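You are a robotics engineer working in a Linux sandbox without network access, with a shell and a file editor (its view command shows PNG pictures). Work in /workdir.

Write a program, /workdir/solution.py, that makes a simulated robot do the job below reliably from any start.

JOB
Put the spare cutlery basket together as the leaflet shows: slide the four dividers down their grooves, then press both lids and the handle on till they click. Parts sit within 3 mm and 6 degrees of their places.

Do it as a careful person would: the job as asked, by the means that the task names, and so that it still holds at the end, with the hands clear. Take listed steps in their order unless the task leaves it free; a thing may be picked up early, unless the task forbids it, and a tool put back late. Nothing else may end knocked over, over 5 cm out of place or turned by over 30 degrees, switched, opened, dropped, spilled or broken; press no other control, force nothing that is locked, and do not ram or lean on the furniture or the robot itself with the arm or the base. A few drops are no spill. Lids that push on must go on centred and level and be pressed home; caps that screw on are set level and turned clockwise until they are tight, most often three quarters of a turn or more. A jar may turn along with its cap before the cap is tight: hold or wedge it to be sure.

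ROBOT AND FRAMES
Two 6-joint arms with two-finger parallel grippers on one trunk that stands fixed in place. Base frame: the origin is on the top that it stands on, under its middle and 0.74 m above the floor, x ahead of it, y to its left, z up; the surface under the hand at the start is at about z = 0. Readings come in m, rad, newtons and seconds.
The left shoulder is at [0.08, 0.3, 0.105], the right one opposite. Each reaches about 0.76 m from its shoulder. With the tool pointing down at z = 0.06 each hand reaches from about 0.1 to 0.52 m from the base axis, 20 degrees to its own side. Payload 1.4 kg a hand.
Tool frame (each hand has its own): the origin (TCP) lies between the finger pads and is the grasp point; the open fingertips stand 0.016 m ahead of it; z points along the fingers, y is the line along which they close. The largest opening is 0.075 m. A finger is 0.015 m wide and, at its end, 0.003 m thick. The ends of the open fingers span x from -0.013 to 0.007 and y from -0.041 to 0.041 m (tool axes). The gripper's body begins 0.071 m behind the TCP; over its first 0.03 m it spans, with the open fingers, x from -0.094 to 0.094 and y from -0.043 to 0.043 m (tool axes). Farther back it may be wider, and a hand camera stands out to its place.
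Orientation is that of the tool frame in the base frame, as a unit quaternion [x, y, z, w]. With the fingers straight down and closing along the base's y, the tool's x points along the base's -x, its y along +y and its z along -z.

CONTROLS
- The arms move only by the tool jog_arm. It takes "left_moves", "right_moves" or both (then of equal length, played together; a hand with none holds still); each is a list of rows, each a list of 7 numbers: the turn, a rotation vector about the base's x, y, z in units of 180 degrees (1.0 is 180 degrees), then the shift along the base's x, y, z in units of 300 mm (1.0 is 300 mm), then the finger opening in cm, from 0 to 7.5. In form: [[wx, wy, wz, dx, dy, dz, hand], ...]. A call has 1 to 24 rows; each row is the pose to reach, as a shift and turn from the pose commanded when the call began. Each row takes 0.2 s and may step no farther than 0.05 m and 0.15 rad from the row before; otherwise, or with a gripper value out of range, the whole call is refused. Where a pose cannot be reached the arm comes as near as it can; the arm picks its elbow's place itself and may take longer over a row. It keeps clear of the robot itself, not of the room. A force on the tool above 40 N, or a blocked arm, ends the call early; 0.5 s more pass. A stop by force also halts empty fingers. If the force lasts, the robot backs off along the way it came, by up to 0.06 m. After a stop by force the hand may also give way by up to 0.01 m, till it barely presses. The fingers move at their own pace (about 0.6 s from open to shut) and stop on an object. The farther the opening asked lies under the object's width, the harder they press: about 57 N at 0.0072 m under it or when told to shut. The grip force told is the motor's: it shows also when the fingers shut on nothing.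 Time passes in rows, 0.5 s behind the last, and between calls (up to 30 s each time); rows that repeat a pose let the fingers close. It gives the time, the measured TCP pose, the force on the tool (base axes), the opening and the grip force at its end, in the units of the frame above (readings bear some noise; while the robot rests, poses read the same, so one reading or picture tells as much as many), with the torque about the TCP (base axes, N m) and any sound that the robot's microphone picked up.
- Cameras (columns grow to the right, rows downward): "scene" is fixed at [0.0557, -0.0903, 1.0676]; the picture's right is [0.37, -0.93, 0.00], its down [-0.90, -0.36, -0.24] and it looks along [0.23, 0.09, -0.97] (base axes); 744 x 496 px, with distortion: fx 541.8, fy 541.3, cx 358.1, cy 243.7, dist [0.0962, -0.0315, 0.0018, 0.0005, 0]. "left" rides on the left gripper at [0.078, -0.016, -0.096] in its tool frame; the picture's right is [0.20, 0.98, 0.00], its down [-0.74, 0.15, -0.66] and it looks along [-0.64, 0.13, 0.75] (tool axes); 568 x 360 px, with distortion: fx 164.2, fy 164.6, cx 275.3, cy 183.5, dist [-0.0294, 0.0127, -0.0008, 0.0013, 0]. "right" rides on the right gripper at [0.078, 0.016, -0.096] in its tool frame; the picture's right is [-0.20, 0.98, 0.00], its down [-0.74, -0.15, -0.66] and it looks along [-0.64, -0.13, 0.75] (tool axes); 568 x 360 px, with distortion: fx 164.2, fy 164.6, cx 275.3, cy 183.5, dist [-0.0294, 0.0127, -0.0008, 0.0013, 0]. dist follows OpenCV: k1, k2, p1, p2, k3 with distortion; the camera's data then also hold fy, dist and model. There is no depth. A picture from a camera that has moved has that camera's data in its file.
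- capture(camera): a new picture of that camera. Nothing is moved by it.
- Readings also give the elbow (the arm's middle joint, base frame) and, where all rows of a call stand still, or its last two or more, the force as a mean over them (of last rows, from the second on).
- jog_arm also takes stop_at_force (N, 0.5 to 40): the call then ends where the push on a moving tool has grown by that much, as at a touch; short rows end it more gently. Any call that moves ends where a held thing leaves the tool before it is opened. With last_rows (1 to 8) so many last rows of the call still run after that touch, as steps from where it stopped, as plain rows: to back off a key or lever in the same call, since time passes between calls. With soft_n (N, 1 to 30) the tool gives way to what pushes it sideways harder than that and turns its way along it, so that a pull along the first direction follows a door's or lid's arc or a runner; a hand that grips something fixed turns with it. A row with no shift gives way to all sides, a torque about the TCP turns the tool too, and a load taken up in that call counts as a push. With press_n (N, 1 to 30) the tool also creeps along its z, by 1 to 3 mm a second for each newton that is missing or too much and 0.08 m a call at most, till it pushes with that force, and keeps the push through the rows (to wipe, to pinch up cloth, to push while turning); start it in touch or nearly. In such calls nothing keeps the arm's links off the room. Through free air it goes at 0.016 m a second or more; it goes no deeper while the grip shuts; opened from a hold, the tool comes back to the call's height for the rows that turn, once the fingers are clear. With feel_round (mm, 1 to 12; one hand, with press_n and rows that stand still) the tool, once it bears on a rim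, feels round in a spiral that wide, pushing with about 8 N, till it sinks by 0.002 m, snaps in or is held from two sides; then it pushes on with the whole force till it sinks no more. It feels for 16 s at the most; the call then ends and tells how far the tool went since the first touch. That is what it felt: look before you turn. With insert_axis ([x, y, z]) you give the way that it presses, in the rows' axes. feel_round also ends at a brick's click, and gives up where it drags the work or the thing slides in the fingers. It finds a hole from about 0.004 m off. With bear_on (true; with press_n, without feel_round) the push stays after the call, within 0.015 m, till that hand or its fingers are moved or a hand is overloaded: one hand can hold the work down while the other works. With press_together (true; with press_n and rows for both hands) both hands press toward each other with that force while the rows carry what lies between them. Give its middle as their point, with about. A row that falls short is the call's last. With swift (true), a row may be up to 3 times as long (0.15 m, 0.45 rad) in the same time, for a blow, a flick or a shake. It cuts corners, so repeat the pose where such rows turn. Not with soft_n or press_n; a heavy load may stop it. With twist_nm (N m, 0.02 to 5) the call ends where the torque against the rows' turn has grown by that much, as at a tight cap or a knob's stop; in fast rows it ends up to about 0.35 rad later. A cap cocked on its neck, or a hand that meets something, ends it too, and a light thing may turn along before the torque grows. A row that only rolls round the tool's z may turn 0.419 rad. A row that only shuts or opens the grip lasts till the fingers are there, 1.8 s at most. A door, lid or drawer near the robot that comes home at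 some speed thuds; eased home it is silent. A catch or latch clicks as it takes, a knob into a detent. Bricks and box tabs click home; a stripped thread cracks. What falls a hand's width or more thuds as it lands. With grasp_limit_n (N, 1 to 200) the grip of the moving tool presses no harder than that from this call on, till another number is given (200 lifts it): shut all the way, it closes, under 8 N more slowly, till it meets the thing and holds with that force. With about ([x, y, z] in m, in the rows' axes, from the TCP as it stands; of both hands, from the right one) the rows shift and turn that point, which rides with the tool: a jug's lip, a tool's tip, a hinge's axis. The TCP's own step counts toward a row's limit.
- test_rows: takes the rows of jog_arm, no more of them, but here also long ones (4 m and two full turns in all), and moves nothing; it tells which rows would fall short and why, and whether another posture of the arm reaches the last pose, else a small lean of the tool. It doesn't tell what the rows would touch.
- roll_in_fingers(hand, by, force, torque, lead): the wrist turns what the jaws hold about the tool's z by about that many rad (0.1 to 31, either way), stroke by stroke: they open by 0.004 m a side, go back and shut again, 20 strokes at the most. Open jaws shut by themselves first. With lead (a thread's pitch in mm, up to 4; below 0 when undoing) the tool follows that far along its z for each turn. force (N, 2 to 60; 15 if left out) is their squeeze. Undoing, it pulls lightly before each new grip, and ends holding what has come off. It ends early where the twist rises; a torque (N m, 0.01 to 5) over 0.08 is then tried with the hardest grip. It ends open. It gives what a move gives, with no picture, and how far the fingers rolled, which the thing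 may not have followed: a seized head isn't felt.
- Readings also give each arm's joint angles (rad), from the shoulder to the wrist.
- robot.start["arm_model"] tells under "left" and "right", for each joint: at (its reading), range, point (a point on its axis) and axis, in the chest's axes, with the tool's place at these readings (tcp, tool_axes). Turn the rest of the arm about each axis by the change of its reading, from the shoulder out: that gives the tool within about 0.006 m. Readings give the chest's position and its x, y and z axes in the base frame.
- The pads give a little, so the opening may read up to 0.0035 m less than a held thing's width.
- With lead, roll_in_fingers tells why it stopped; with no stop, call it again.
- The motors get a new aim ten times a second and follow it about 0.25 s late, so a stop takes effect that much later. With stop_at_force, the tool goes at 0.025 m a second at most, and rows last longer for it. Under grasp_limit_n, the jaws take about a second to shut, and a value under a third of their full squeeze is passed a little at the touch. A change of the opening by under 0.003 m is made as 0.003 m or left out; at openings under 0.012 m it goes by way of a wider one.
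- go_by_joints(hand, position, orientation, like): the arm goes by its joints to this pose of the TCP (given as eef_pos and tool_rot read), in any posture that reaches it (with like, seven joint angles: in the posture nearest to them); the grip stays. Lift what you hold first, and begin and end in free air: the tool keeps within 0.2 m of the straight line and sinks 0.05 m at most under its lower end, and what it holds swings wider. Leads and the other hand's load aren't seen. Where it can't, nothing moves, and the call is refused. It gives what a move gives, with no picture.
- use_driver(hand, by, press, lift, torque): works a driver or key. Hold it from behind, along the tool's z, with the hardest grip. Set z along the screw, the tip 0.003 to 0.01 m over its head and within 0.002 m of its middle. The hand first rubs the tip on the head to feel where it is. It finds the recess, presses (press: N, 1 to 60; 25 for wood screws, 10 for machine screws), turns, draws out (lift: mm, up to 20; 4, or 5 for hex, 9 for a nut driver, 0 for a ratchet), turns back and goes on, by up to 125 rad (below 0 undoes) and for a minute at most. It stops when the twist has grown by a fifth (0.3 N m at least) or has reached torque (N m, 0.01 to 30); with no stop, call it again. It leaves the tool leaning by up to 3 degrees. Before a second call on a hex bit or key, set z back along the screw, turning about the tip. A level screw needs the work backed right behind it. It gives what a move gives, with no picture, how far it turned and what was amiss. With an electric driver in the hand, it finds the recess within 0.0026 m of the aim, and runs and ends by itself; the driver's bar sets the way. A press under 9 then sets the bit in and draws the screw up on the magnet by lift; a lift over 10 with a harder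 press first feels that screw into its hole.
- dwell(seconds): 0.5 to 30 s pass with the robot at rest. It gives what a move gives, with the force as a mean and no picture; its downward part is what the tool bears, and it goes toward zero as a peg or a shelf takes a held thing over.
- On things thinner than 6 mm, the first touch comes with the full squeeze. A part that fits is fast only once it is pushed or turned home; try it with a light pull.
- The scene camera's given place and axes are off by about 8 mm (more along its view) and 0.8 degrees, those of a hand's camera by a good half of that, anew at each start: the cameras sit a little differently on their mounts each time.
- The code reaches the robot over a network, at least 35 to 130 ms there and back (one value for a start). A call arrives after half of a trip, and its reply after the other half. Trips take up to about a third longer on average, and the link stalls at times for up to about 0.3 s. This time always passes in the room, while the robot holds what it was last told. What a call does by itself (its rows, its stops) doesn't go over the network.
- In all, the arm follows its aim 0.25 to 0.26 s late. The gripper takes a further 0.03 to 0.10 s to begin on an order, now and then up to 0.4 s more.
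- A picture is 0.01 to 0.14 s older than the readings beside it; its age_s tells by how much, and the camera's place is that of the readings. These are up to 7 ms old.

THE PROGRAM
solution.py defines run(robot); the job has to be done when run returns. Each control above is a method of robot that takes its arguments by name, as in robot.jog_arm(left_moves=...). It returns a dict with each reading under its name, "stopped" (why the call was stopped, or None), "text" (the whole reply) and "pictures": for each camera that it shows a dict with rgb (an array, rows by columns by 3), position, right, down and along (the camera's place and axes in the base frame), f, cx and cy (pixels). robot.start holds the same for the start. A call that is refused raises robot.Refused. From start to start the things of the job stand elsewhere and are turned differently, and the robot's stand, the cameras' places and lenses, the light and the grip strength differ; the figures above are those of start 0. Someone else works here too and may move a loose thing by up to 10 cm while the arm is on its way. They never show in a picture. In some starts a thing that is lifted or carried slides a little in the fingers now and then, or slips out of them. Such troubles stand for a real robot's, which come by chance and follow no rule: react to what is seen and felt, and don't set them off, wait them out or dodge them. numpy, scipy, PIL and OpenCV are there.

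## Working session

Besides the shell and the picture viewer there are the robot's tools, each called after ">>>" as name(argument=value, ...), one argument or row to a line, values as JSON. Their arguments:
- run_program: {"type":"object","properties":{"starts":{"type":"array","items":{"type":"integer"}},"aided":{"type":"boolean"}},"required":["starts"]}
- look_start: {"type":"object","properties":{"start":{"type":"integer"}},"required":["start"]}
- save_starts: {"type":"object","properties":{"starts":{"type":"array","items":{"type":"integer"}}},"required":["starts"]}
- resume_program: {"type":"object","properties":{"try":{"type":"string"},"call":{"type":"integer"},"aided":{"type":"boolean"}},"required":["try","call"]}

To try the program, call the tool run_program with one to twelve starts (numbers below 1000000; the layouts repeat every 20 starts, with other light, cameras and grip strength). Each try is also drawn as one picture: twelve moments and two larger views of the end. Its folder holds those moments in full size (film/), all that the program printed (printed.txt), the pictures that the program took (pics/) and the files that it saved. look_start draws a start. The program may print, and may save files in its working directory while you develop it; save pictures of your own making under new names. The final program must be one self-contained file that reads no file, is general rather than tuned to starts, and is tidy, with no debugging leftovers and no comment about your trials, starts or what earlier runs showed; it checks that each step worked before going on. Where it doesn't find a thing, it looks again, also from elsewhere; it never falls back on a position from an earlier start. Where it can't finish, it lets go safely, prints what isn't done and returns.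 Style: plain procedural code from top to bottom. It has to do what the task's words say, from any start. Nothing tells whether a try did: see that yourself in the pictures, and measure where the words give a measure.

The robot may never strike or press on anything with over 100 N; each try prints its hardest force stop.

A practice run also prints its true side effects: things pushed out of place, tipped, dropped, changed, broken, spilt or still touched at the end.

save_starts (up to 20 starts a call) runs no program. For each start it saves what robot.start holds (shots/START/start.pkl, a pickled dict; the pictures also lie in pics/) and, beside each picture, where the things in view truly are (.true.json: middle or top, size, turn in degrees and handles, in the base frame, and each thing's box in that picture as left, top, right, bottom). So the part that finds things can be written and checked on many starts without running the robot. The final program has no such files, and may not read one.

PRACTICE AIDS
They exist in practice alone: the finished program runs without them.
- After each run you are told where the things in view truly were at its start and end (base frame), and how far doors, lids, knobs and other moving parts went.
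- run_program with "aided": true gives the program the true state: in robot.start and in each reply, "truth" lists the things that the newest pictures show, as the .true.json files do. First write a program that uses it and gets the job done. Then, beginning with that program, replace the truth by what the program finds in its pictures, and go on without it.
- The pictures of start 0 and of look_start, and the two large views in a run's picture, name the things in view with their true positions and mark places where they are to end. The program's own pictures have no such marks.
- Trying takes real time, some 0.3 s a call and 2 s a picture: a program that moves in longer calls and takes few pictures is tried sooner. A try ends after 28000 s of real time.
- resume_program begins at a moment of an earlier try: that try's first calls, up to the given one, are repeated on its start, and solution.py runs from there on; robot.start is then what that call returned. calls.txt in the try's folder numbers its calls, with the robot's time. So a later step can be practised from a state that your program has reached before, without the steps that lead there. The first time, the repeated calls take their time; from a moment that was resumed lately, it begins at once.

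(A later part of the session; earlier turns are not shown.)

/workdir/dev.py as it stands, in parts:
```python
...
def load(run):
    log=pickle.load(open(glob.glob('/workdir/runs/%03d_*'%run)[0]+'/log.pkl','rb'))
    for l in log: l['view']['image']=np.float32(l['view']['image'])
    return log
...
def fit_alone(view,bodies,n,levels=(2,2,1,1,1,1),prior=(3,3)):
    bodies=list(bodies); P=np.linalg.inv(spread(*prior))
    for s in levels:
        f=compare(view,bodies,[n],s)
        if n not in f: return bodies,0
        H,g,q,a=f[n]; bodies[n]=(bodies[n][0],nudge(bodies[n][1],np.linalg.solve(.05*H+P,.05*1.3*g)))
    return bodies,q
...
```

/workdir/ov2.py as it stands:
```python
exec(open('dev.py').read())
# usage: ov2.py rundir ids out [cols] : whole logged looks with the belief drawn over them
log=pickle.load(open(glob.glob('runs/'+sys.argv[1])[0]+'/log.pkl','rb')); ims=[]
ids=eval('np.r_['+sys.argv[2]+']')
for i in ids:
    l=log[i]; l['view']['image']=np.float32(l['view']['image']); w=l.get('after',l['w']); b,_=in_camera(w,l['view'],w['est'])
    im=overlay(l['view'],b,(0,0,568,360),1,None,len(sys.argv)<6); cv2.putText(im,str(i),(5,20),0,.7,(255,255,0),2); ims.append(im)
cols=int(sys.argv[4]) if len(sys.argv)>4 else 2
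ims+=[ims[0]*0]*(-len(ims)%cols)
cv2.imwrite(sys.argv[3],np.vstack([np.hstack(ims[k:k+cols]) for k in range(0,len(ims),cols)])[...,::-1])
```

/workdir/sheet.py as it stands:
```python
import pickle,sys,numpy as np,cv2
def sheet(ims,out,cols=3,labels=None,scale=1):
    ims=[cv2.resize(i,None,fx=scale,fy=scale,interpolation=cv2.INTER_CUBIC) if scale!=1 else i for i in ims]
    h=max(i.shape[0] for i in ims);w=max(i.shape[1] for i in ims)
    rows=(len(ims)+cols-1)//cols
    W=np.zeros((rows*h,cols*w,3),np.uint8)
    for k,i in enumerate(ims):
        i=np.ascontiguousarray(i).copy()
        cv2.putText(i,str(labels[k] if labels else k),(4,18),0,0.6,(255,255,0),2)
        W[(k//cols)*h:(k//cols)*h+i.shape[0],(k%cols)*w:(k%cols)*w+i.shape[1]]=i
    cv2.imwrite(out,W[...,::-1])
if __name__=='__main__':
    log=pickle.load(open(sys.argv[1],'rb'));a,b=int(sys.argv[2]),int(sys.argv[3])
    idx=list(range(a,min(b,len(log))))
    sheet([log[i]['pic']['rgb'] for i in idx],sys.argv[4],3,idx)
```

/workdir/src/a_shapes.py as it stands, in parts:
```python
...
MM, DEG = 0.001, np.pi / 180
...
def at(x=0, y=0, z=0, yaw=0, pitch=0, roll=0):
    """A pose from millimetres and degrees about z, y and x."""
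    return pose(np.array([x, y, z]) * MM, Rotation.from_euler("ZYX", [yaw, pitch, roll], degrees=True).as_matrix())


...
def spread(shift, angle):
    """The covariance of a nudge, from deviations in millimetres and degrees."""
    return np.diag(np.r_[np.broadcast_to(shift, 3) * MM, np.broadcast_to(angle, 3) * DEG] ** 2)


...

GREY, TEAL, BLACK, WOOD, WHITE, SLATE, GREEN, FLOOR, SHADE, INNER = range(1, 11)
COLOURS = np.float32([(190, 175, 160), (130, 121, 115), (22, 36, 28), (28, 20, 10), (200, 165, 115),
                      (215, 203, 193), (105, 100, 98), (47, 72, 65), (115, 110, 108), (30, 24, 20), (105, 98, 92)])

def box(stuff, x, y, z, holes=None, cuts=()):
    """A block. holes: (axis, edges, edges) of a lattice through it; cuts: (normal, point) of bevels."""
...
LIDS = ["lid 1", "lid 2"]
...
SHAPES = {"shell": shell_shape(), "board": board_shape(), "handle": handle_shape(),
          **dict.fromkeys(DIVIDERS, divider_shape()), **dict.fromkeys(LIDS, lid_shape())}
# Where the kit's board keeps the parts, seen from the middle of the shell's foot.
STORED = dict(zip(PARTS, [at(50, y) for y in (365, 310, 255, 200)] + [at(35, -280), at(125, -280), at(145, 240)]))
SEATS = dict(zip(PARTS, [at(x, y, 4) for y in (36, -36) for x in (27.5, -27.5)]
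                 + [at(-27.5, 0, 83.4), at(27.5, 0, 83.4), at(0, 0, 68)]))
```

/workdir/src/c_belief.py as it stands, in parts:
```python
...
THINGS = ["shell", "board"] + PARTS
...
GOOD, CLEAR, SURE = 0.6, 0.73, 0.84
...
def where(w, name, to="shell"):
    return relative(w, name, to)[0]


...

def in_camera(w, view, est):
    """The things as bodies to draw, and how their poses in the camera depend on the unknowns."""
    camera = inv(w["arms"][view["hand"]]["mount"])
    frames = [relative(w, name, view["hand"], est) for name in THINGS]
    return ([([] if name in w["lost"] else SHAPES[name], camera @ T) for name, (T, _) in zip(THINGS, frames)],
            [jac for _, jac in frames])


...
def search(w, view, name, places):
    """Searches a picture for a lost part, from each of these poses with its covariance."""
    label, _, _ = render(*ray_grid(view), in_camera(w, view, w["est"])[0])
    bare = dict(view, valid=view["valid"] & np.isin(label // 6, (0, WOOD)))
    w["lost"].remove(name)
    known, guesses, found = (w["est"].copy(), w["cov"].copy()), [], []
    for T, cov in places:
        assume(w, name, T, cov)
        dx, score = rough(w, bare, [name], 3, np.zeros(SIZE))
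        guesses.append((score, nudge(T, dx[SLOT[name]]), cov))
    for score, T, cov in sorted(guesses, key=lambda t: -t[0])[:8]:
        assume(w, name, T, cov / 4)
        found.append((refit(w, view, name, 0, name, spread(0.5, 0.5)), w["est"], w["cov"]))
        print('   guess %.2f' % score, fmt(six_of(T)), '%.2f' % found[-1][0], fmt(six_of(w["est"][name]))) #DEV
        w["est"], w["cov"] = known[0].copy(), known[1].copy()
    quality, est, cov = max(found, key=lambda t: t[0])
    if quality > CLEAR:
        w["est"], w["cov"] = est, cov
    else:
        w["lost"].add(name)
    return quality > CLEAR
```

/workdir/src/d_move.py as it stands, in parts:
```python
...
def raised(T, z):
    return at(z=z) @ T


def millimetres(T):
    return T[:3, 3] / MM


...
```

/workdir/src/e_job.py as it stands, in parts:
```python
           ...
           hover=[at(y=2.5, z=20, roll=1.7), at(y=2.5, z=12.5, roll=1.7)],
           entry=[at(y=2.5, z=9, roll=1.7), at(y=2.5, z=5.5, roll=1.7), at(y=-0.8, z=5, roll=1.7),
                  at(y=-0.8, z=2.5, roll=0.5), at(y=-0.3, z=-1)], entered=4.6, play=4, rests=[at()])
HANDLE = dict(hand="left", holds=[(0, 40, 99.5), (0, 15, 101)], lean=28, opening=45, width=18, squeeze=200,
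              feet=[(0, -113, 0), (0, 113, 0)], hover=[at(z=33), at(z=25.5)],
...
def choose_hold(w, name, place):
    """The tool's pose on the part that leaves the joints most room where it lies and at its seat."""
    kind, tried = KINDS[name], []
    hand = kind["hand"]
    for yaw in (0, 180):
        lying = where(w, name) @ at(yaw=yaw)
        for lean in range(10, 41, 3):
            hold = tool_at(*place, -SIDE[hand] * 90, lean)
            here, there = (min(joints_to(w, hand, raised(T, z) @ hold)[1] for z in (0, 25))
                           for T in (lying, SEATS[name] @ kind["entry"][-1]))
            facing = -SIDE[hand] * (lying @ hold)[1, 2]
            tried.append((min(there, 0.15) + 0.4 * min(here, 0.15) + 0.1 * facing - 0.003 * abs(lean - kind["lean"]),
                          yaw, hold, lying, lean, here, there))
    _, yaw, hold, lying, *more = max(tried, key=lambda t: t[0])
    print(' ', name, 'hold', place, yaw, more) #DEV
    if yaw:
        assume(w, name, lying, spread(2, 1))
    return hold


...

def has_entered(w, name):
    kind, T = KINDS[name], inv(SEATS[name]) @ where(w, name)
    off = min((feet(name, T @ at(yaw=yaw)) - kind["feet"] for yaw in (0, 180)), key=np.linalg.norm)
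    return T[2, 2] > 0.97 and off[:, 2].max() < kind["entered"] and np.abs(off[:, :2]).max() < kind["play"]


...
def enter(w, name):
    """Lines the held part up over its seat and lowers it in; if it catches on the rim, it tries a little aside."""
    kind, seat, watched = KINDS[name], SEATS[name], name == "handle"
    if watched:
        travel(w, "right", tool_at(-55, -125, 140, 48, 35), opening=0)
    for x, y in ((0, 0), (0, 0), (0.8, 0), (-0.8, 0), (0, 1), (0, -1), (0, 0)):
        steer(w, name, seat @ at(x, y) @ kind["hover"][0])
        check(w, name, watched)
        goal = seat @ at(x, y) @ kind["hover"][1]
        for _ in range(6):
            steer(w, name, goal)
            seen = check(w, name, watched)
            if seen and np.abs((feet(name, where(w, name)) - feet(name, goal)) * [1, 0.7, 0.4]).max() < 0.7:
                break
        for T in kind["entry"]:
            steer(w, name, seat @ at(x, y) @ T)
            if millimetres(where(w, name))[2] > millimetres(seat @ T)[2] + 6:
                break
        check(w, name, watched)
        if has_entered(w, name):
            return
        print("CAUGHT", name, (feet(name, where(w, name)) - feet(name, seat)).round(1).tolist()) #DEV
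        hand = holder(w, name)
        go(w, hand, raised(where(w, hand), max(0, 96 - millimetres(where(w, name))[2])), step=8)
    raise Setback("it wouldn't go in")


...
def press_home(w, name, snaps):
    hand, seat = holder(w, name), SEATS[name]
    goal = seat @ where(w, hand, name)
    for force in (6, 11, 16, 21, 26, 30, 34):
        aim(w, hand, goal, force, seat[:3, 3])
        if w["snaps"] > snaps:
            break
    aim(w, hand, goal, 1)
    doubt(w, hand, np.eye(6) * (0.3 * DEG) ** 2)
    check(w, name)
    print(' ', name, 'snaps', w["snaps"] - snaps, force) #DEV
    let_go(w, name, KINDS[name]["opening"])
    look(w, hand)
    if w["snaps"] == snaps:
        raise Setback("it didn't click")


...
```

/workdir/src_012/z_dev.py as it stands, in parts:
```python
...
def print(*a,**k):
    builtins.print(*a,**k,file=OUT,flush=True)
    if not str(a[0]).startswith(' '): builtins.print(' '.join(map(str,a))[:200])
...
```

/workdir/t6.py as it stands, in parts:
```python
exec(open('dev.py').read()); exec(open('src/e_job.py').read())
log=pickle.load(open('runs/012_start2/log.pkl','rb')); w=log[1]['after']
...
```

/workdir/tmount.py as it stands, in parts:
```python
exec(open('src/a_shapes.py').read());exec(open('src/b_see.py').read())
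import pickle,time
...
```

>>> run_program(
  starts=[7,1,0,17],
  aided=true,
)

```text
start 7: the program ran to its end; ended at 463 s after 153 calls; force stops 0; side effects: none; picture: runs/013_start7/film.png
truly, at the start (base frame, m): basket divider middle [0.293, 0.085, 0.061], turned -90.0 degrees; basket divider middle [0.293, 0.14, 0.061], turned -90.0 degrees; basket divider middle [0.293, 0.195, 0.061], turned -90.0 degrees; basket divider middle [0.293, 0.25, 0.061], turned -90.0 degrees; grid lid middle [0.278, -0.395, 0.035], turned -90.0 degrees; grid lid middle [0.368, -0.395, 0.035], turned -90.0 degrees; bow handle middle [0.388, 0.125, 0.073], turned -90.0 degrees; basket leaflet middle [0.595, -0.177, 0.133], turned -88.0 degrees; basket kit board middle [0.313, -0.115, 0.022], turned -90.0 degrees; basket shell middle [0.243, -0.115, 0.067], turned -90.0 degrees
truly, at the end (base frame, m): basket divider middle [0.217, -0.15, 0.065], turned -90.0 degrees; basket divider middle [0.272, -0.15, 0.065], turned -90.0 degrees; basket divider middle [0.217, -0.079, 0.065], turned -90.0 degrees; basket divider middle [0.272, -0.078, 0.065], turned -90.0 degrees; grid lid middle [0.204, -0.372, 0.035], turned -79.0 degrees; grid lid middle [0.368, -0.395, 0.035], turned -90.0 degrees; bow handle middle [0.388, 0.125, 0.073], turned -90.0 degrees; basket shell middle [0.244, -0.114, 0.067], turned -90.0 degrees; basket kit board middle [0.313, -0.115, 0.022], turned -90.0 degrees; basket leaflet middle [0.595, -0.177, 0.133], turned -88.0 degrees
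lid 1: it isn't where it was
NOT FOUND lid 1
lid 1: dev stop
Not done: lid 1, lid 2, handle
real 716 cpu 328

start 1: the program ran to its end; ended at 745 s after 323 calls; force stops 0; side effects: none; picture: runs/013_start1/film.png
truly, at the start (base frame, m): basket divider middle [0.343, 0.135, 0.061], turned -90.0 degrees; basket divider middle [0.343, 0.19, 0.061], turned -90.0 degrees; basket divider middle [0.343, 0.245, 0.061], turned -90.0 degrees; basket divider middle [0.343, 0.3, 0.061], turned -90.0 degrees; grid lid middle [0.328, -0.345, 0.035], turned -90.0 degrees; grid lid middle [0.418, -0.345, 0.035], turned -90.0 degrees; bow handle middle [0.438, 0.175, 0.073], turned -90.0 degrees; basket shell middle [0.293, -0.065, 0.067], turned -90.0 degrees; basket kit board middle [0.363, -0.065, 0.022], turned -90.0 degrees; basket leaflet middle [0.648, -0.091, 0.133], turned -89.0 degrees
truly, at the end (base frame, m): basket divider middle [0.265, -0.101, 0.065], turned -90.0 degrees; basket divider middle [0.319, -0.1, 0.065], turned -90.0 degrees; basket divider middle [0.265, -0.028, 0.065], turned -90.0 degrees; basket divider middle [0.32, -0.029, 0.065], turned -90.0 degrees; grid lid middle [0.265, -0.065, 0.118], turned -90.0 degrees; grid lid middle [0.32, -0.065, 0.118], turned -90.0 degrees; bow handle middle [0.292, -0.065, 0.141], turned -90.0 degrees; basket shell middle [0.292, -0.065, 0.067], turned -90.0 degrees; basket kit board middle [0.363, -0.065, 0.022], turned -90.0 degrees
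CAUGHT lid 1 [[0.6, 2.8, 1.7], [0.5, 2.7, 7.4]]
CAUGHT lid 1 [[0.6, 3.2, 2.9], [0.4, 3.1, 7.3]]
CAUGHT lid 1 [[0.4, 0.1, 3.7], [2.8, 0.1, 7.2]]
CAUGHT lid 1 [[-0.7, 1.9, 3.1], [-1.2, 1.9, 7.3]]
CAUGHT lid 1 [[0.3, 2.6, 2.6], [-0.2, 2.5, 7.4]]
real 981 cpu 404

start 0: the program ran to its end; ended at 708 s after 279 calls; force stops 0; side effects: none; picture: runs/013_start0/film.png
truly, at the start (base frame, m): basket divider middle [0.343, 0.135, 0.061], turned -90.0 degrees; basket divider middle [0.343, 0.19, 0.061], turned -90.0 degrees; basket divider middle [0.343, 0.245, 0.061], turned -90.0 degrees; basket divider middle [0.343, 0.3, 0.061], turned -90.0 degrees; grid lid middle [0.328, -0.345, 0.035], turned -90.0 degrees; grid lid middle [0.418, -0.345, 0.035], turned -90.0 degrees; bow handle middle [0.438, 0.175, 0.073], turned -90.0 degrees; basket shell middle [0.293, -0.065, 0.067], turned -90.0 degrees; basket kit board middle [0.363, -0.065, 0.022], turned -90.0 degrees; basket leaflet middle [0.644, -0.056, 0.133], turned -88.0 degrees
truly, at the end (base frame, m): basket divider middle [0.266, -0.101, 0.065], turned -90.0 degrees; basket divider middle [0.321, -0.1, 0.065], turned -90.0 degrees; basket divider middle [0.265, -0.029, 0.065], turned -90.0 degrees; basket divider middle [0.32, -0.028, 0.065], turned -90.0 degrees; grid lid middle [0.265, -0.064, 0.118], turned -90.0 degrees; grid lid middle [0.32, -0.065, 0.118], turned -90.0 degrees; bow handle middle [0.293, -0.065, 0.141], turned -90.0 degrees; basket shell middle [0.293, -0.065, 0.067], turned -90.0 degrees; basket kit board middle [0.363, -0.065, 0.022], turned -90.0 degrees
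CAUGHT lid 1 [[0.3, 1.4, 3.4], [1.9, 1.3, 7.0]]
CAUGHT lid 1 [[-0.1, 2.0, 3.0], [-0.6, 2.0, 6.9]]
real 930 cpu 396

start 17: the program ran to its end; ended at 694 s after 268 calls; force stops 0; side effects: none; picture: runs/013_start17/film.png
truly, at the start (base frame, m): basket divider middle [0.343, 0.235, 0.061], turned -90.0 degrees; basket divider middle [0.343, 0.29, 0.061], turned -90.0 degrees; basket divider middle [0.343, 0.345, 0.061], turned -90.0 degrees; basket divider middle [0.343, 0.4, 0.061], turned -90.0 degrees; grid lid middle [0.328, -0.245, 0.035], turned -90.0 degrees; grid lid middle [0.418, -0.245, 0.035], turned -90.0 degrees; bow handle middle [0.445, 0.275, 0.073], turned -90.0 degrees; basket kit board middle [0.363, 0.035, 0.022], turned -90.0 degrees; basket shell middle [0.293, 0.035, 0.067], turned -90.0 degrees; basket leaflet middle [0.641, 0.059, 0.133], turned -89.0 degrees
truly, at the end (base frame, m): basket divider middle [0.266, -0.001, 0.065], turned -90.0 degrees; basket divider middle [0.32, -0.001, 0.065], turned -89.0 degrees; basket divider middle [0.266, 0.071, 0.065], turned -90.0 degrees; basket divider middle [0.32, 0.071, 0.065], turned -90.0 degrees; grid lid middle [0.265, 0.035, 0.118], turned -90.0 degrees; grid lid middle [0.32, 0.035, 0.118], turned -90.0 degrees; bow handle middle [0.293, 0.035, 0.141], turned -90.0 degrees; basket shell middle [0.293, 0.035, 0.067], turned -90.0 degrees; basket kit board middle [0.363, 0.035, 0.022], turned -90.0 degrees
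CAUGHT lid 1 [[-0.0, -0.4, 1.0], [0.3, -0.4, 5.0]]
real 926 cpu 399
```

```bash
cd /workdir && sed -n '/lid 1 hold/,$p' runs/013_start7/log.txt | grep -v "refit" | cut -c1-200; python3 ov2.py 013_start7 -2:0 v/a.png; sed -n '/FOUND lid/,/lid 1 snaps/p' runs/013_start1/log.txt | cut -c1-200 | sed 's/tried.*look/look/' | head -90
```

```text
  lid 1 hold (0, 0, 30.5) 0 [10, np.float64(0.1146333622506095), np.float64(0.2048193797816713)]
  l #148 t411 [0.8 310.8 179.8] F [-0.8 -0.2 -0.2] gap 74.6 
  r #149 t416 [35.1 -278.7 81.9] F [-0.4 -0.4 1.1] gap 30.0 
   tried 0.60 0.70 0.63 0.62 -> 0.81  look 58 r j [-4.7 -1.6 0.5] s:91 b:76 l1:12 l2:82
lid 1: it isn't where it was
  r #151 t429 [33.3 -278.4 172.5] F [0.8 -0.5 -1.4] gap 75.0 
   tried 0.54 0.53 0.45 0.51 -> 0.71  look 59 r j [-0.8 0.2 0.2] s:87 b:62 l2:71
   guess 0.63 [-49.3 -94.5 0.1 0.2 0.0 69.6] 0.00 [-49.3 -94.5 0.1 0.2 0.0 69.6]
   guess 0.59 [115.1 -373.5 -0.0 0.3 -0.2 46.9] 0.00 [115.1 -373.5 -0.0 0.3 -0.2 46.9]
   guess 0.59 [138.6 -210.9 0.4 0.2 -0.1 74.7] 0.00 [138.6 -210.9 0.4 0.2 -0.1 74.7]
   guess 0.58 [141.0 -373.7 -0.0 0.1 0.1 8.2] 0.00 [141.0 -373.7 -0.0 0.1 0.1 8.2]
   guess 0.57 [143.6 -207.4 0.1 -0.3 0.6 70.2] 0.00 [143.6 -207.4 0.1 -0.3 0.6 70.2]
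   guess 0.55 [-39.3 -259.5 0.3 -0.4 -0.1 10.1] 0.70 [-38.7 -256.5 0.8 -0.9 -0.2 11.3]
   guess 0.55 [-38.5 -256.5 -0.2 -0.4 -0.1 10.6] 0.71 [-38.7 -256.4 0.6 -0.7 -0.2 11.3]
   guess 0.53 [-37.6 -255.2 -0.3 -0.5 -0.2 11.4] 0.71 [-38.7 -256.4 0.5 -0.7 -0.3 11.3]
NOT FOUND lid 1
lid 1: dev stop
Not done: lid 1, lid 2, handle
  r #153 t463 [0.4 -310.1 199.3] F [1.1 0.0 1.2] gap 75.0 
real 716 cpu 328
```

View /workdir/v/a.png

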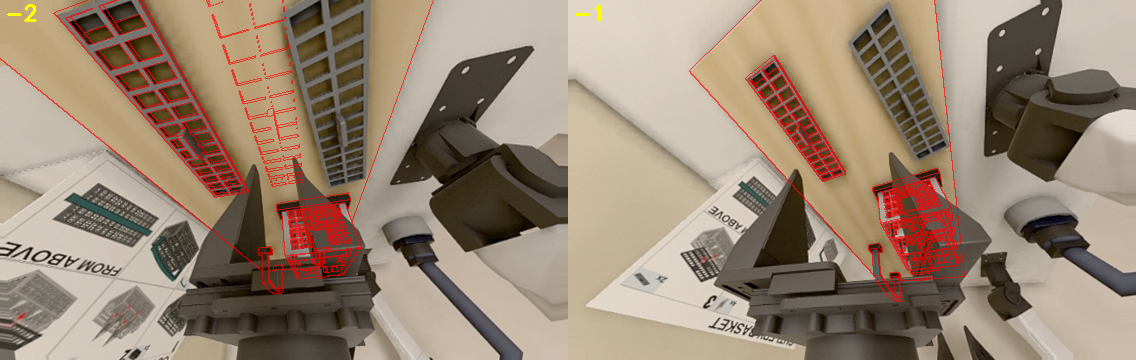

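```bash
cd /workdir && sed -n '/lid 1 hold/,/lid 1 snaps/p' runs/013_start1/log.txt | cut -c1-200 | sed 's/ *tried.*look/look/; s/ s:.* l1:/ l1:/; s/gap.*//' | head -75
```

```text
  lid 1 hold (0, 0, 30.5) 0 [16, np.float64(0.29404769441500633), np.float64(0.22857663291031116)]
  l #132 t361 [0.0 313.2 176.2] F [-0.6 -1.3 -1.5] 
  r #133 t365 [34.5 -279.2 81.8] F [0.4 -0.4 1.7] 
look 50 r j [-0.9 0.4 0.5] l1:83 l2:86
   refit lid 1 lid 1 0.83 -> 0.81/5309 [0.2 -0.4 0.2 -0.8 -0.7 -0.2]
   refit lid 1 lid 1 0.83 -> 0.81/5306 [0.2 -0.4 0.2 -0.8 -0.7 -0.2]
   refit lid 1 lid 1 0.83 -> 0.81/5301 [0.2 -0.4 0.2 -0.6 -0.6 -0.2]
   refit lid 1 lid 1 0.83 -> 0.81/5304 [0.2 -0.4 0.2 -0.6 -0.5 -0.2]
  r #135 t377 [35.0 -279.5 54.9] F [0.9 -0.8 1.3] 
look 51 r j [-0.1 0.3 -0.3] l1:85 l2:89
  r #137 t381 [37.0 -280.1 30.6] F [0.8 -0.6 1.0] 
look 52 r j [-0.2 0.2 0.1] b:87 l1:86 l2:91
  r #139 t385 [35.8 -279.3 30.3] F [-0.2 -0.7 0.4] 
  r #140 t386 [35.6 -279.5 30.0] F [-1.7 -0.1 -0.5] 
look 53 r j [-0.2 -0.4 0.0] l1:86 l2:91 l1[36.3 -279.0 0.3 0.2 0.4 0.2] true[-0.4 -0.9 -0.3] yaw 0 tilt 0
  r #142 t390 l1[36.2 -280.4 31.6 0.4 0.7 -0.0] F [6.3 -1.8 1.5] 
look 54 r j [0.4 -0.3 0.3] l1:93 l2:88 l1[37.2 -278.9 31.0 0.6 0.7 0.1] true[-0.4 -1.0 -0.0] yaw 0 tilt 1
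  r #144 t398 l1[2.6 -137.7 111.6 0.2 0.8 0.0] F [1.7 -0.3 -0.3] 
look 55 r j [0.7 -1.2 -0.6] l1:89 l2:80 l1[4.0 -138.2 112.2 -0.3 0.7 -0.1] true[-0.1 0.1 -0.2] yaw 0 tilt 1
  r #146 t406 l1[-31.2 -1.5 112.6 0.1 0.3 0.2] F [-0.6 -1.4 -1.4] 
look 56 r j [1.5 -0.3 -0.1] l1:86 h:96 l1[-30.4 -2.4 112.1 -0.5 0.4 0.5] true[0.3 1.3 -0.1] yaw 0 tilt 1
  r #148 t411 l1[-29.8 2.5 103.7 1.4 0.3 0.2] F [1.0 1.2 0.4] 
look 57 r j [-0.5 0.8 0.4] l1:89 h:96 l1[-30.2 3.7 103.7 1.3 0.4 0.3] true[0.1 0.6 -0.7] yaw 0 tilt 1
  r #150 t414 l1[-28.7 2.5 95.4 1.5 0.1 -0.0] F [1.3 1.4 -0.2] 
look 58 r j [0.0 0.1 0.1] l1:92 h:96 l1[-28.5 3.3 95.3 1.6 0.0 0.2] true[0.5 1.1 -0.3] yaw 0 tilt 1
  r #152 t417 l1[-28.0 1.8 95.2 1.6 0.0 0.0] F [0.4 -0.5 -0.9] 
look 59 r j [0.4 -0.6 -0.3] l1:91 h:96 l1[-27.4 2.4 95.3 1.6 -0.1 -0.1] true[0.4 1.0 -0.3] yaw 0 tilt 1
  r #154 t419 l1[-26.6 2.0 93.2 1.9 -0.1 -0.2] F [-0.2 0.6 0.4] 
  r #155 t421 l1[-27.2 2.6 89.0 1.8 -0.0 -0.2] F [-0.3 0.7 0.4] 
  r #156 t422 l1[-26.6 1.7 88.0 1.8 -0.1 -0.0] F [0.1 1.7 0.3] 
  r #157 t423 l1[-26.7 1.7 87.7 1.7 -0.2 0.1] F [-0.5 -0.7 0.5] 
  r #158 t424 l1[-27.1 2.0 87.7 1.5 -0.4 0.2] F [-0.6 -0.8 2.8] 
look 60 r j [0.1 -0.0 -0.2] l1:89 h:95 l1[-27.0 2.7 87.9 1.7 0.0 0.0] true[-0.0 0.7 -0.9] yaw 0 tilt 1
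CAUGHT lid 1 [[0.6, 2.8, 1.7], [0.5, 2.7, 7.4]]
  r #160 t427 l1[-27.1 2.9 95.9 1.7 0.2 0.1] F [0.5 0.9 0.6] 
  r #161 t428 l1[-27.7 2.4 102.4 1.6 0.3 0.1] F [-0.4 -0.9 -1.7] 
look 61 r j [0.3 -0.4 0.1] l1:90 h:96 l1[-26.9 2.9 102.0 1.5 0.2 0.0] true[0.8 0.5 -1.0] yaw 0 tilt 1
  r #163 t432 l1[-26.9 2.9 97.1 1.5 0.1 0.1] F [1.4 0.4 1.6] 
look 62 r j [-0.4 0.3 0.1] l1:90 h:96 l1[-26.9 4.1 97.2 1.6 0.2 0.2] true[-0.1 0.3 -0.2] yaw 0 tilt 1
  r #165 t435 l1[-28.2 2.3 94.9 1.8 0.1 -0.0] F [1.3 1.6 1.0] 
look 63 r j [-0.0 0.3 0.1] l1:91 h:95 l1[-27.7 3.2 94.7 1.9 -0.2 0.0] true[-0.2 1.3 -0.6] yaw 0 tilt 1
  r #167 t439 l1[-28.2 2.5 94.6 1.9 -0.3 0.1] F [0.8 0.8 0.1] 
  r #168 t440 l1[-27.8 2.4 88.7 1.8 -0.2 0.1] F [0.2 1.8 -0.3] 
  r #169 t441 l1[-27.5 1.6 87.9 1.8 -0.2 0.1] F [0.7 0.9 2.2] 
  r #170 t442 l1[-27.6 1.6 87.9 1.5 -0.2 -0.1] F [-0.1 -1.0 0.7] 
  r #171 t443 l1[-27.0 1.9 88.2 1.2 -0.1 0.0] F [-2.0 -2.1 1.1] 
look 64 r j [-0.5 0.6 0.0] l1:89 h:95 l1[-27.0 3.2 88.5 1.3 0.2 0.1] true[-0.0 1.1 -0.5] yaw 0 tilt 1
CAUGHT lid 1 [[0.6, 3.2, 2.9], [0.4, 3.1, 7.3]]
  r #173 t447 l1[-28.0 3.2 93.5 1.2 0.6 0.2] F [-1.2 -1.0 -0.9] 
  r #174 t448 l1[-28.1 2.8 98.6 1.3 0.5 0.1] F [0.3 -0.5 -2.0] 
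look 65 r j [0.2 -0.4 0.2] l1:90 h:96 l1[-27.4 3.1 98.5 1.3 0.3 0.1] true[0.3 1.2 -0.5] yaw 0 tilt 1
  r #176 t452 l1[-26.3 3.7 97.4 1.6 -0.1 -0.1] F [1.9 1.5 0.3] 
look 66 r j [-0.3 0.1 0.2] l1:91 h:96 l1[-26.0 4.5 97.6 1.5 0.3 0.1] true[-0.0 0.8 -0.6] yaw 0 tilt 1
  r #178 t455 l1[-27.1 2.0 96.2 1.6 0.1 0.0] F [0.8 1.6 1.1] 
look 67 r j [0.2 0.3 -0.1] l1:92 h:96 l1[-26.9 2.5 96.3 1.8 -0.1 0.1] true[0.9 0.9 -0.3] yaw 0 tilt 1
  r #180 t458 l1[-27.2 1.6 92.6 1.7 -0.1 0.1] F [0.3 2.2 1.0] 
  r #181 t460 l1[-27.4 1.6 88.9 1.6 -0.0 0.1] F [1.3 1.5 1.1] 
  r #182 t461 l1[-26.9 0.1 88.9 1.9 0.4 -0.1] F [-0.2 1.7 0.8] 
  r #183 t462 l1[-26.7 -0.4 88.8 1.3 -0.3 -0.5] F [0.0 -0.2 0.6] 
  r #184 t463 l1[-26.5 -0.3 88.3 1.2 -0.2 -0.3] F [-0.9 -2.0 1.8] 
look 68 r j [0.3 -0.4 -0.4] l1:88 h:95 l1[-25.9 0.1 88.8 1.0 0.1 -0.7] true[-0.1 0.1 -0.8] yaw -1 tilt 1
CAUGHT lid 1 [[0.4, 0.1, 3.7], [2.8, 0.1, 7.2]]
  r #186 t467 l1[-25.7 0.1 96.5 1.3 0.1 -0.7] F [-2.0 -2.4 -1.7] 
  r #187 t468 l1[-27.0 2.2 102.0 1.6 0.1 -0.1] F [1.1 0.1 -1.6] 
look 69 r j [0.1 -0.3 -0.0] l1:90 h:96 l1[-26.0 2.7 101.7 1.6 0.0 -0.2] true[0.0 0.7 -0.7] yaw 0 tilt 1
  r #189 t472 l1[-27.7 2.1 95.1 1.5 0.1 -0.0] F [1.8 1.2 -0.5] 
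look 70 r j [0.2 -0.2 0.3] l1:92 h:96 l1[-27.1 2.8 95.2 1.6 -0.2 0.0] true[0.2 0.5 -0.2] yaw 0 tilt 1
  r #191 t475 l1[-28.4 2.7 94.8 1.6 -0.2 0.1] F [0.8 0.8 -0.3] 
look 71 r j [0.0 0.0 0.1] l1:91 h:96 l1[-27.8 3.4 95.3 1.6 -0.1 0.1] true[-0.2 1.0 -0.3] yaw 0 tilt 1
  r #193 t478 l1[-28.6 2.8 93.4 1.7 -0.1 0.1] F [2.5 1.1 0.7] 
  r #194 t479 l1[-28.8 2.5 89.3 1.7 -0.1 0.1] F [1.8 1.0 1.1] 
  r #195 t480 l1[-28.3 0.8 88.4 1.7 -0.2 0.1] F [2.0 2.2 0.7] 
  r #196 t482 l1[-28.3 0.2 88.1 1.5 -0.1 0.1] F [-0.6 -1.8 -0.9] 
  r #197 t483 l1[-28.7 0.9 88.0 1.3 -0.1 0.1] F [-0.8 -2.0 1.5] 
look 72 r j [-0.1 0.4 -0.4] l1:89 h:95 l1[-28.5 1.9 88.6 1.3 0.0 0.2] true[0.5 0.4 -0.6] yaw 0 tilt 1
```

```bash
cd /workdir && for s in 0 17; do sed -n '/handle hold/,$p' runs/013_start$s/log.txt | cut -c1-220 | sed 's/ *tried.*look/look/; s/ b:.* h:/ h:/; s/gap [0-9.]*//' | grep -v "refit.*0\.[78].* -> " ; done; grep -h "snaps\|home" runs/013_start{0,1,17}/log.txt | cut -c1-100 | sed 's/\(0\.[0-9][0-9]\)[0-9]*/\1/; s/  */ /g' | paste -sd';'
```

```text
  handle hold (0, 40, 99.5) 0 [31, np.float64(0.09403396144161191), np.float64(0.21192008260222894)]
  r #236 t584 [0.3 -311.7 178.6] F [0.0 1.9 -0.5]  
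  l #237 t588 [143.3 282.3 148.6] F [-9.4 0.8 -5.4]  
look 88 l j [-0.9 0.1 -1.7] s:68 h:89
  l #239 t591 [143.7 281.0 123.1] F [0.4 0.4 0.5]  
look 89 l j [-0.3 -0.2 -1.1] s:64 h:85
  l #241 t594 [143.7 281.2 98.3] F [-1.7 0.2 0.0]  
look 90 l j [-0.5 0.1 -0.2] s:70 h:75
  l #243 t600 [144.9 280.3 98.9] F [-1.5 0.8 -0.9]  
  l #244 t602 [145.3 279.0 98.2] F [-0.2 0.9 0.9]  
look 91 l j [0.1 0.2 -0.0] s:73 h:82 h[144.3 239.9 -0.5 -0.4 0.6 0.3] true[1.1 -1.2 0.5] yaw 0 tilt 0
  l #246 t608 h[144.1 239.9 30.4 -0.4 0.8 0.4] F [-3.1 -0.6 -2.1]  
look 92 l j [-0.5 0.1 0.0] s:69 h:83 h[144.4 239.9 30.8 -0.5 0.4 0.3] true[1.3 -1.4 0.2] yaw 0 tilt 0
  l #248 t618 h[72.9 120.8 110.4 -0.9 -0.8 0.8] F [0.2 0.5 -0.5]  
look 93 l j [0.3 0.8 -0.3] s:84 h:80 h[74.1 122.1 110.3 -0.8 -1.1 0.7] true[-0.1 -1.7 -1.3] yaw 0 tilt 1
  l #250 t626 h[-1.3 3.9 110.2 0.4 0.4 0.2] F [-1.9 2.4 -2.8]  
look 94 l j [-0.1 -0.2 2.8] s:80 h:81 h[-1.7 3.7 107.4 0.9 0.2 -0.1] true[0.5 -0.9 -0.4] yaw 0 tilt 1
  r #252 t636 [-56.0 -126.0 141.4] F [1.5 -1.0 1.5]  
  l #253 t637 h[-1.4 2.3 96.3 1.0 0.5 0.0] F [6.0 -5.7 6.4]  
look 95 l j [-0.2 -0.4 -0.2] s:78 h:80 h[-1.1 2.9 96.2 0.9 0.4 -0.1] true[0.7 -1.1 -0.2] yaw 0 tilt 2
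look 96 r j [0.5 0.3 -1.9] s:81 h:89 h[-1.1 3.2 96.0 1.3 0.4 0.0] true[0.7 -1.0 0.0] yaw -1 tilt 2
  l #256 t646 h[0.2 1.0 92.6 0.2 0.0 0.1] F [2.2 -2.6 1.8]  
look 97 l j [-0.3 -0.7 0.2] s:81 h:80 h[-1.0 1.0 92.0 0.1 0.1 -0.2] true[-0.1 -0.9 -1.0] yaw -1 tilt 1
look 98 r j [0.0 0.1 -0.0] s:82 h:90 h[-0.9 1.1 91.8 0.3 0.1 -0.0] true[-0.2 -0.9 -0.8] yaw -1 tilt 1
  l #259 t655 h[-0.2 0.2 93.2 0.1 0.0 -0.0] F [-1.2 0.9 -2.6]  
look 99 l j [0.1 -0.1 -0.2] s:78 h:81 h[-0.5 0.8 93.3 -0.0 -0.1 -0.2] true[0.6 -0.8 -1.3] yaw -1 tilt 1
look 100 r j [-0.0 0.0 0.0] s:81 h:91 h[-0.3 0.8 93.1 0.2 -0.1 -0.1] true[0.4 -0.6 -0.1] yaw -1 tilt 1
  l #262 t664 h[1.0 -0.7 89.5 -0.1 -0.2 0.0] F [1.9 -2.8 1.3]  
  l #263 t665 h[0.0 -0.6 88.5 -0.5 -0.3 0.1] F [1.8 -1.4 2.1]  
  l #264 t666 h[0.1 -0.4 80.9 -0.3 0.2 0.1] F [0.2 -2.3 1.1]  
  l #265 t668 h[-0.6 -1.1 72.1 0.1 0.3 0.1] F [2.3 -2.1 1.4]  
look 101 l j [1.2 1.2 -0.4] s:74 h:79 h[-0.1 0.2 71.4 -0.0 0.3 0.0] true[-0.1 -0.2 -0.4] yaw 0 tilt 1
look 102 r j [-0.0 0.0 -0.0] s:83 h:93 h[0.3 0.1 71.2 0.1 0.3 0.2] true[-0.5 -0.0 -0.2] yaw 0 tilt 1
  l #268 t677 h[1.1 1.0 68.1 -0.0 -0.1 0.1] F [0.4 -0.8 6.2]  
  l #269 t678 h[0.3 2.9 66.6 0.5 -0.1 0.2] F [-0.4 1.3 10.6]  
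  l #270 t680 h[-0.2 4.8 65.0 0.8 -0.1 0.2] F [1.6 -2.9 16.8]  
  l #271 t682 h[-1.2 6.6 62.3 1.3 0.3 0.2] F [-0.9 2.2 17.3]  
  l #272 t683 h[-0.9 7.9 56.5 2.1 0.6 0.3] F [0.7 -1.4 22.2]  heard: snap 
  l #273 t686 h[0.6 -0.2 68.2 -0.1 0.0 0.1] F [1.1 -0.6 0.5]  
look 103 l j [-0.0 -0.4 0.0] s:71 h:76 h[0.3 -0.2 67.9 -0.5 -0.0 0.1] true[-0.2 -0.2 0.1] yaw 0 tilt 0
  handle snaps 1 26
  l #275 t695 [-0.0 39.6 167.5] F [0.6 -1.0 0.9]  
  l #276 t697 [0.0 39.9 197.3] F [-2.3 2.6 -2.5]  
look 104 l j [-0.3 -0.2 0.2] s:83 h:79
  r #278 t703 [-0.4 -309.7 200.0] F [0.6 1.5 -2.7]  
  l #279 t708 [1.1 309.1 200.2] F [1.6 -0.5 1.8]  
real 930 cpu 396
  handle hold (0, 40, 99.5) 0 [28, np.float64(-0.16593582822198472), np.float64(0.21770643931290645)]
  r #228 t580 [0.1 -309.1 180.4] F [0.5 1.3 1.6]  
  l #229 t584 [154.1 280.5 149.9] F [-2.6 -1.4 -2.0]  
look 86 l j [-0.7 -1.7 -0.1] s:75 h:80
  l #231 t589 [157.4 285.2 119.3] F [-0.7 0.0 -0.6]  
look 87 l j [0.2 0.6 -1.7] s:75 h:70
  l #233 t595 [157.4 284.2 97.4] F [-1.4 0.2 0.4]  
look 88 l j [-0.4 1.0 -0.0] s:74 h:80
  l #235 t601 [158.4 283.8 97.4] F [-0.8 -0.5 0.3]  
  l #236 t603 [158.2 283.2 96.3] F [-1.5 0.6 0.8]  
look 89 l j [-0.9 0.4 -0.3] s:74 h:77 h[145.6 242.3 1.2 -0.2 8.9 0.9] true[-0.5 -2.5 -0.6] yaw 0 tilt 10
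  l #238 t609 h[151.4 246.4 25.8 1.4 5.1 2.5] F [-0.2 -0.8 -1.3]  
look 90 l j [-0.8 -0.3 1.1] s:78 h:82 h[155.5 243.6 25.9 0.4 2.6 2.6] true[1.2 -3.4 -0.8] yaw 2 tilt 2
  l #240 t614 h[83.3 122.0 111.4 -0.4 -1.1 2.5] F [2.5 1.1 1.3]  
look 91 l j [0.4 0.8 -0.9] s:82 h:82 h[86.2 121.5 111.9 -0.5 -1.5 3.0] true[0.2 -2.9 -0.9] yaw 2 tilt 2
  l #242 t622 h[-0.4 0.4 111.7 0.2 0.1 -0.1] F [1.2 -0.4 1.6]  
look 92 l j [-0.2 0.6 2.1] s:71 h:79 h[1.3 -0.7 110.3 0.4 -0.4 -0.1] true[0.0 -1.0 -0.3] yaw -1 tilt 1
  r #244 t634 [-56.3 -125.0 143.6] F [0.6 -1.8 0.7]  
  l #245 t635 h[-0.7 1.3 98.4 0.9 0.4 -0.0] F [1.5 -1.0 0.9]  
look 93 l j [-0.4 -0.8 0.3] s:75 h:77 h[-0.6 -0.1 98.4 0.7 0.4 0.0] true[0.3 -1.3 -0.4] yaw 0 tilt 1
look 94 r j [4.6 0.6 3.1] s:81 h:88 h[0.1 -0.4 98.0 0.8 0.2 0.2] true[-0.3 -1.0 -0.0] yaw 0 tilt 1
  l #248 t644 h[-0.8 0.4 93.0 0.2 0.3 0.1] F [1.4 -1.5 0.8]  
look 95 l j [-0.1 -0.4 -0.3] s:77 h:78 h[-0.2 -0.5 93.2 0.1 0.2 0.2] true[0.1 -1.5 -0.2] yaw 0 tilt 1
look 96 r j [-0.0 -0.1 -0.0] s:81 h:86 h[0.2 -0.8 93.0 0.0 0.0 0.3] true[-0.2 -1.2 -0.0] yaw 0 tilt 1
  l #251 t653 h[-0.7 0.6 89.2 0.1 -0.0 0.3] F [0.8 -0.2 0.8]  
  l #252 t654 h[0.4 0.5 87.1 -0.2 -0.3 0.1] F [1.5 -1.2 1.4]  
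  l #253 t655 h[0.3 0.5 78.3 -0.1 0.2 0.0] F [-1.2 -0.4 -1.5]  
  l #254 t656 h[-0.6 -0.3 74.2 0.1 0.2 -0.1] F [1.7 -1.0 0.8]  
look 97 l j [0.9 0.9 -0.4] s:72 h:71 h[0.9 0.4 74.2 0.2 0.3 0.5] true[-1.2 -1.3 -0.2] yaw 0 tilt 1
look 98 r j [0.2 0.1 -0.1] s:81 h:89 h[1.1 0.2 74.0 0.2 0.3 0.3] true[-1.3 -1.0 0.0] yaw 0 tilt 1
  l #257 t665 h[-0.4 2.7 67.1 0.4 -0.1 0.2] F [1.3 -0.5 7.1]  
  l #258 t666 h[-0.9 3.8 66.1 0.6 0.0 0.2] F [-0.2 0.1 9.8]  
  l #259 t668 h[-3.2 5.5 64.4 1.0 0.4 0.2] F [-2.2 2.9 12.3]  
  l #260 t669 h[-4.6 6.3 62.1 1.3 0.7 0.1] F [-0.3 1.0 18.6]  
  l #261 t670 h[-6.0 7.8 57.0 2.1 1.4 0.1] F [1.8 0.0 22.5]  heard: snap 
  l #262 t673 h[0.3 2.8 67.0 0.4 -0.1 0.3] F [1.9 0.0 1.0]  
look 99 l j [-0.5 -0.7 0.0] s:76 h:74 h[0.3 1.2 67.9 0.1 -0.6 0.1] true[0.2 -1.0 0.1] yaw 0 tilt 0
  handle snaps 1 26
  l #264 t682 [-1.1 40.4 166.0] F [1.5 -0.9 0.8]  
  l #265 t683 [-1.7 41.9 196.3] F [-2.2 0.5 -2.7]  
look 100 l j [-0.7 -0.6 0.2] s:80 h:82
  r #267 t690 [-0.7 -309.2 198.1] F [-0.4 0.8 -2.5]  
  l #268 t694 [-1.8 309.2 199.4] F [0.7 0.0 1.5]  
real 926 cpu 399
 divider 1 home 0.85 [27.4 35.4 3.6 -0.2 -0. -0. ]; divider 2 home 0.81 [-27.5 35.8 4.7 -0.7 -0.2 -0.1]; divider 3 home 0.85 [ 27.9 -36.6 3.4 -0.3 -0.1 -0.2]; divider 4 home 0.85 [-26.6 -36.8 3.6 -0.6 -0.1 -0.5]; lid 1 snaps 1 11; lid 2 snaps 1 16; handle snaps 1 26; divider 1 home 0.85 [27.9 35.4 3.9 -0.3 0.2 -0.3]; divider 2 home 0.86 [-27.1 35.6 4. -0.6 0. -0.1]; divider 3 home 0.84 [ 27.4 -36.4 3.6 -0.2 -0.1 -0.2]; divider 4 home 0.80 [-27.8 -36.8 3.9 -0.5 -0.2 0.3]; lid 1 snaps 1 16; lid 2 snaps 1 21; handle snaps 1 16; divider 1 home 0.85 [28.2 35.6 4.1 -0.3 0.3 0.3]; divider 2 home 0.85 [-27.1 35.3 3.7 -0.4 -0.2 0.1]; divider 3 home 0.84 [ 27.3 -36.6 3.4 -0.1 0.2 0.8]; divider 4 home 0.79 [-26.8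 -36.6 4. -0.5 -0. -0.1]; lid 1 snaps 1 16; lid 2 snaps 1 16; handle snaps 1 26
```

```bash
cd /workdir && cat > t7.py <<'EOF'
exec(open('dev.py').read())
COLOURS=np.vstack([COLOURS,np.float32([(85,68,35)])])
for run,pick in(('013_start7',(-2,-1)),('013_start1',(50,51,52,53,54)),('013_start0',(1,)),):
    log=pickle.load(open('runs/'+run+'/log.pkl','rb'))
    for i in pick:
        l=log[i]; v=l['view']; v['image']=np.float32(v['image']); w=l['after']; w['lost']=set()
        if run=='013_start7': w['est']['lid 1']=at(-38.7,-256.5,0,11.3)
        b,_=in_camera(w,v,w['est']); out=[]
        for name in LIDS:
            n=THINGS.index(name)
            for m in(None,0,2,-3):
                bb=list(b)
                if m is not None: bb[n]=(SHAPES[name]+[box(11,(-27.3+m,27.3-m),(-103.7+m,103.7-m),(0.7,0.8))],b[n][1])
                b2,q=fit_alone(v,bb,n,prior=(1,1)); out.append('%.2f/%.1f'%(q,1e3*np.linalg.norm(b2[n][1][:3,3]-b[n][1][:3,3])))
        print(run,i,*out)
EOF
python3 t7.py
```

```text
013_start7 -2 0.59/5.1 0.50/6.3 0.55/5.7 0.53/5.9 0.83/0.1 0.86/0.2 0.84/0.2 0.84/0.2
013_start7 -1 0.70/1.5 0.81/2.4 0.81/2.4 0.80/1.2 0.72/0.7 0.81/0.5 0.84/0.2 0.77/0.5
013_start1 50 0.81/0.5 0.91/0.2 0.91/0.2 0.85/0.4 0.87/0.2 0.89/0.1 0.88/0.2 0.89/0.1
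013_start1 51 0.86/0.2 0.91/0.1 0.91/0.1 0.88/0.1 0.90/0.1 0.89/0.1 0.90/0.1 0.88/0.1
013_start1 52 0.88/0.1 0.91/0.1 0.91/0.1 0.88/0.2 0.91/0.1 0.89/0.2 0.91/0.1 0.86/0.1
013_start1 53 0.87/0.1 0.93/0.2 0.92/0.1 0.87/0.0 0.91/0.1 0.89/0.1 0.91/0.1 0.86/0.1
013_start1 54 0.92/0.1 0.91/0.0 0.91/0.0 0.92/0.1 0.88/0.1 0.88/0.1 0.89/0.1 0.87/0.1
013_start0 1 0.60/1.6 0.60/1.6 0.60/1.6 0.71/0.7 0.80/2.1 0.85/1.7 0.82/2.1 0.88/1.5
```

```bash
cd /workdir && python3 - <<'EOF'
a=open('src/a_shapes.py').read()
a=a.replace("FLOOR, SHADE, INNER = range(1, 11)","FLOOR, SHADE, INNER, SHADOW = range(1, 12)")
a=a.replace("(30, 24, 20), (105, 98, 92)])","(30, 24, 20), (105, 98, 92),\n                      (85, 68, 35)])")
a=a.replace("# Where the kit's board keeps","LID_SHADOW = [box(SHADOW, (-25.5, 25.5), (-102, 102), (0.7, 0.8))]\n# Where the kit's board keeps")
open('src/a_shapes.py','w').write(a)
c=open('src/c_belief.py').read()
c=c.replace('''def in_camera(w, view, est):''','''def shape_of(w, name):
    if name in w["lost"]:
        return []
    on_board = name in LIDS and w["parent"][name] == "shell" and abs(w["est"][name][2, 3]) < 4 * MM
    return SHAPES[name] + LID_SHADOW * int(on_board)


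def in_camera(w, view, est):''')
c=c.replace('''    return ([([] if name in w["lost"] else SHAPES[name], camera @ T) for name, (T, _) in zip(THINGS, frames)],
            [jac for _, jac in frames])''','''    return [(shape_of(w, name), camera @ T) for name, (T, _) in zip(THINGS, frames)], [jac for _, jac in frames]''')
c=c.replace('''    if quality > CLEAR:
        w["est"], w["cov"] = est, cov
    else:
        w["lost"].add(name)
    return quality > CLEAR''','''    if quality:
        w["est"], w["cov"] = est, cov
    else:
        w["lost"].add(name)
    return quality > 0''')
open('src/c_belief.py','w').write(c)
e=open('src/e_job.py').read()
old=e[e.index('           entry=[at(y=2.5, z=9, roll=1.7)'):e.index('HANDLE = dict')]
new='''           entry=[at(y=2.5, z=9, roll=1.7), at(y=2.5, z=5.5, roll=1.7), at(y=-3.5, z=5.3, roll=1.7),
                  at(y=-2, z=2.5, roll=0.5), at(y=-1.5), at(2, -2, yaw=-1), at(-2, -2, yaw=1), at(y=-4)],
           entered=4.6, play=4, rests=[at()])
'''
e=e.replace(old,new)
e=e.replace('''            if millimetres(where(w, name))[2] > millimetres(seat @ T)[2] + 6:
                break''','''            if has_entered(w, name, 1) or millimetres(where(w, name))[2] > millimetres(seat @ T)[2] + 6.3:
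                break''')
e=e.replace('def has_entered(w, name):','def has_entered(w, name, margin=0):').replace('off[:, 2].max() < kind["entered"] and','off[:, 2].max() + margin < kind["entered"] and')
e=e.replace("(6, 11, 16, 21, 26, 30, 34)","(6, 11, 16, 21, 26, 30, 34, 38, 42)")
e=e.replace('SEATS[name] @ kind["entry"][-1]))','raised(SEATS[name], min(kind["entered"], 64))))')
open('src/e_job.py','w').write(e)
EOF
./build.sh e_job.py z_dev.py; cat > t5.py <<'EOF'
exec(open('dev.py').read())
for run in('013_start7',):
    log=pickle.load(open('runs/'+run+'/log.pkl','rb'))
    l=log[-1]; v=l['view']; v['image']=np.float32(v['image']); w=l['after']
    t=time.time()
    c=millimetres(w['est']['lid 1'])
    places=[(at(c[0]+x,c[1]+y,0,yaw),spread((25,25,0.3),(0.3,0.3,18))) for x in range(-90,91,60) for y in range(-90,91,60) for yaw in (0,45,90,135)]
    print(search(w,v,'lid 1',places),time.time()-t)
EOF
python3 t5.py | grep -v refit
```

```text
   guess 0.88 [-38.0 -256.1 -0.1 -0.2 0.1 10.8] 0.81 [-38.9 -256.5 0.9 -0.8 0.2 11.4]
   guess 0.88 [-37.9 -256.7 0.0 -0.0 0.1 11.4] 0.81 [-38.9 -256.5 0.9 -0.9 0.2 11.4]
   guess 0.87 [-39.5 -256.2 0.0 -0.0 -0.1 11.3] 0.81 [-38.9 -256.5 0.9 -0.8 0.1 11.4]
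   guess 0.87 [-38.0 -255.6 -0.0 -0.0 -0.0 11.1] 0.81 [-38.9 -256.5 0.9 -0.8 0.2 11.4]
   guess 0.85 [-39.9 -256.0 0.1 0.1 -0.0 11.3] 0.81 [-38.9 -256.5 0.9 -0.8 0.2 11.4]
   guess 0.84 [-37.0 -256.4 0.0 0.1 -0.1 11.3] 0.81 [-38.9 -256.5 0.9 -0.8 0.2 11.4]
   guess 0.84 [-38.5 -256.3 -0.2 0.2 0.3 -169.2] 0.81 [-38.9 -256.5 0.8 -0.3 -1.1 -168.6]
   guess 0.83 [-39.1 -256.3 0.0 0.1 -0.1 -169.3] 0.81 [-38.9 -256.5 0.9 -0.3 -1.2 -168.6]
True 49.911725759506226
```

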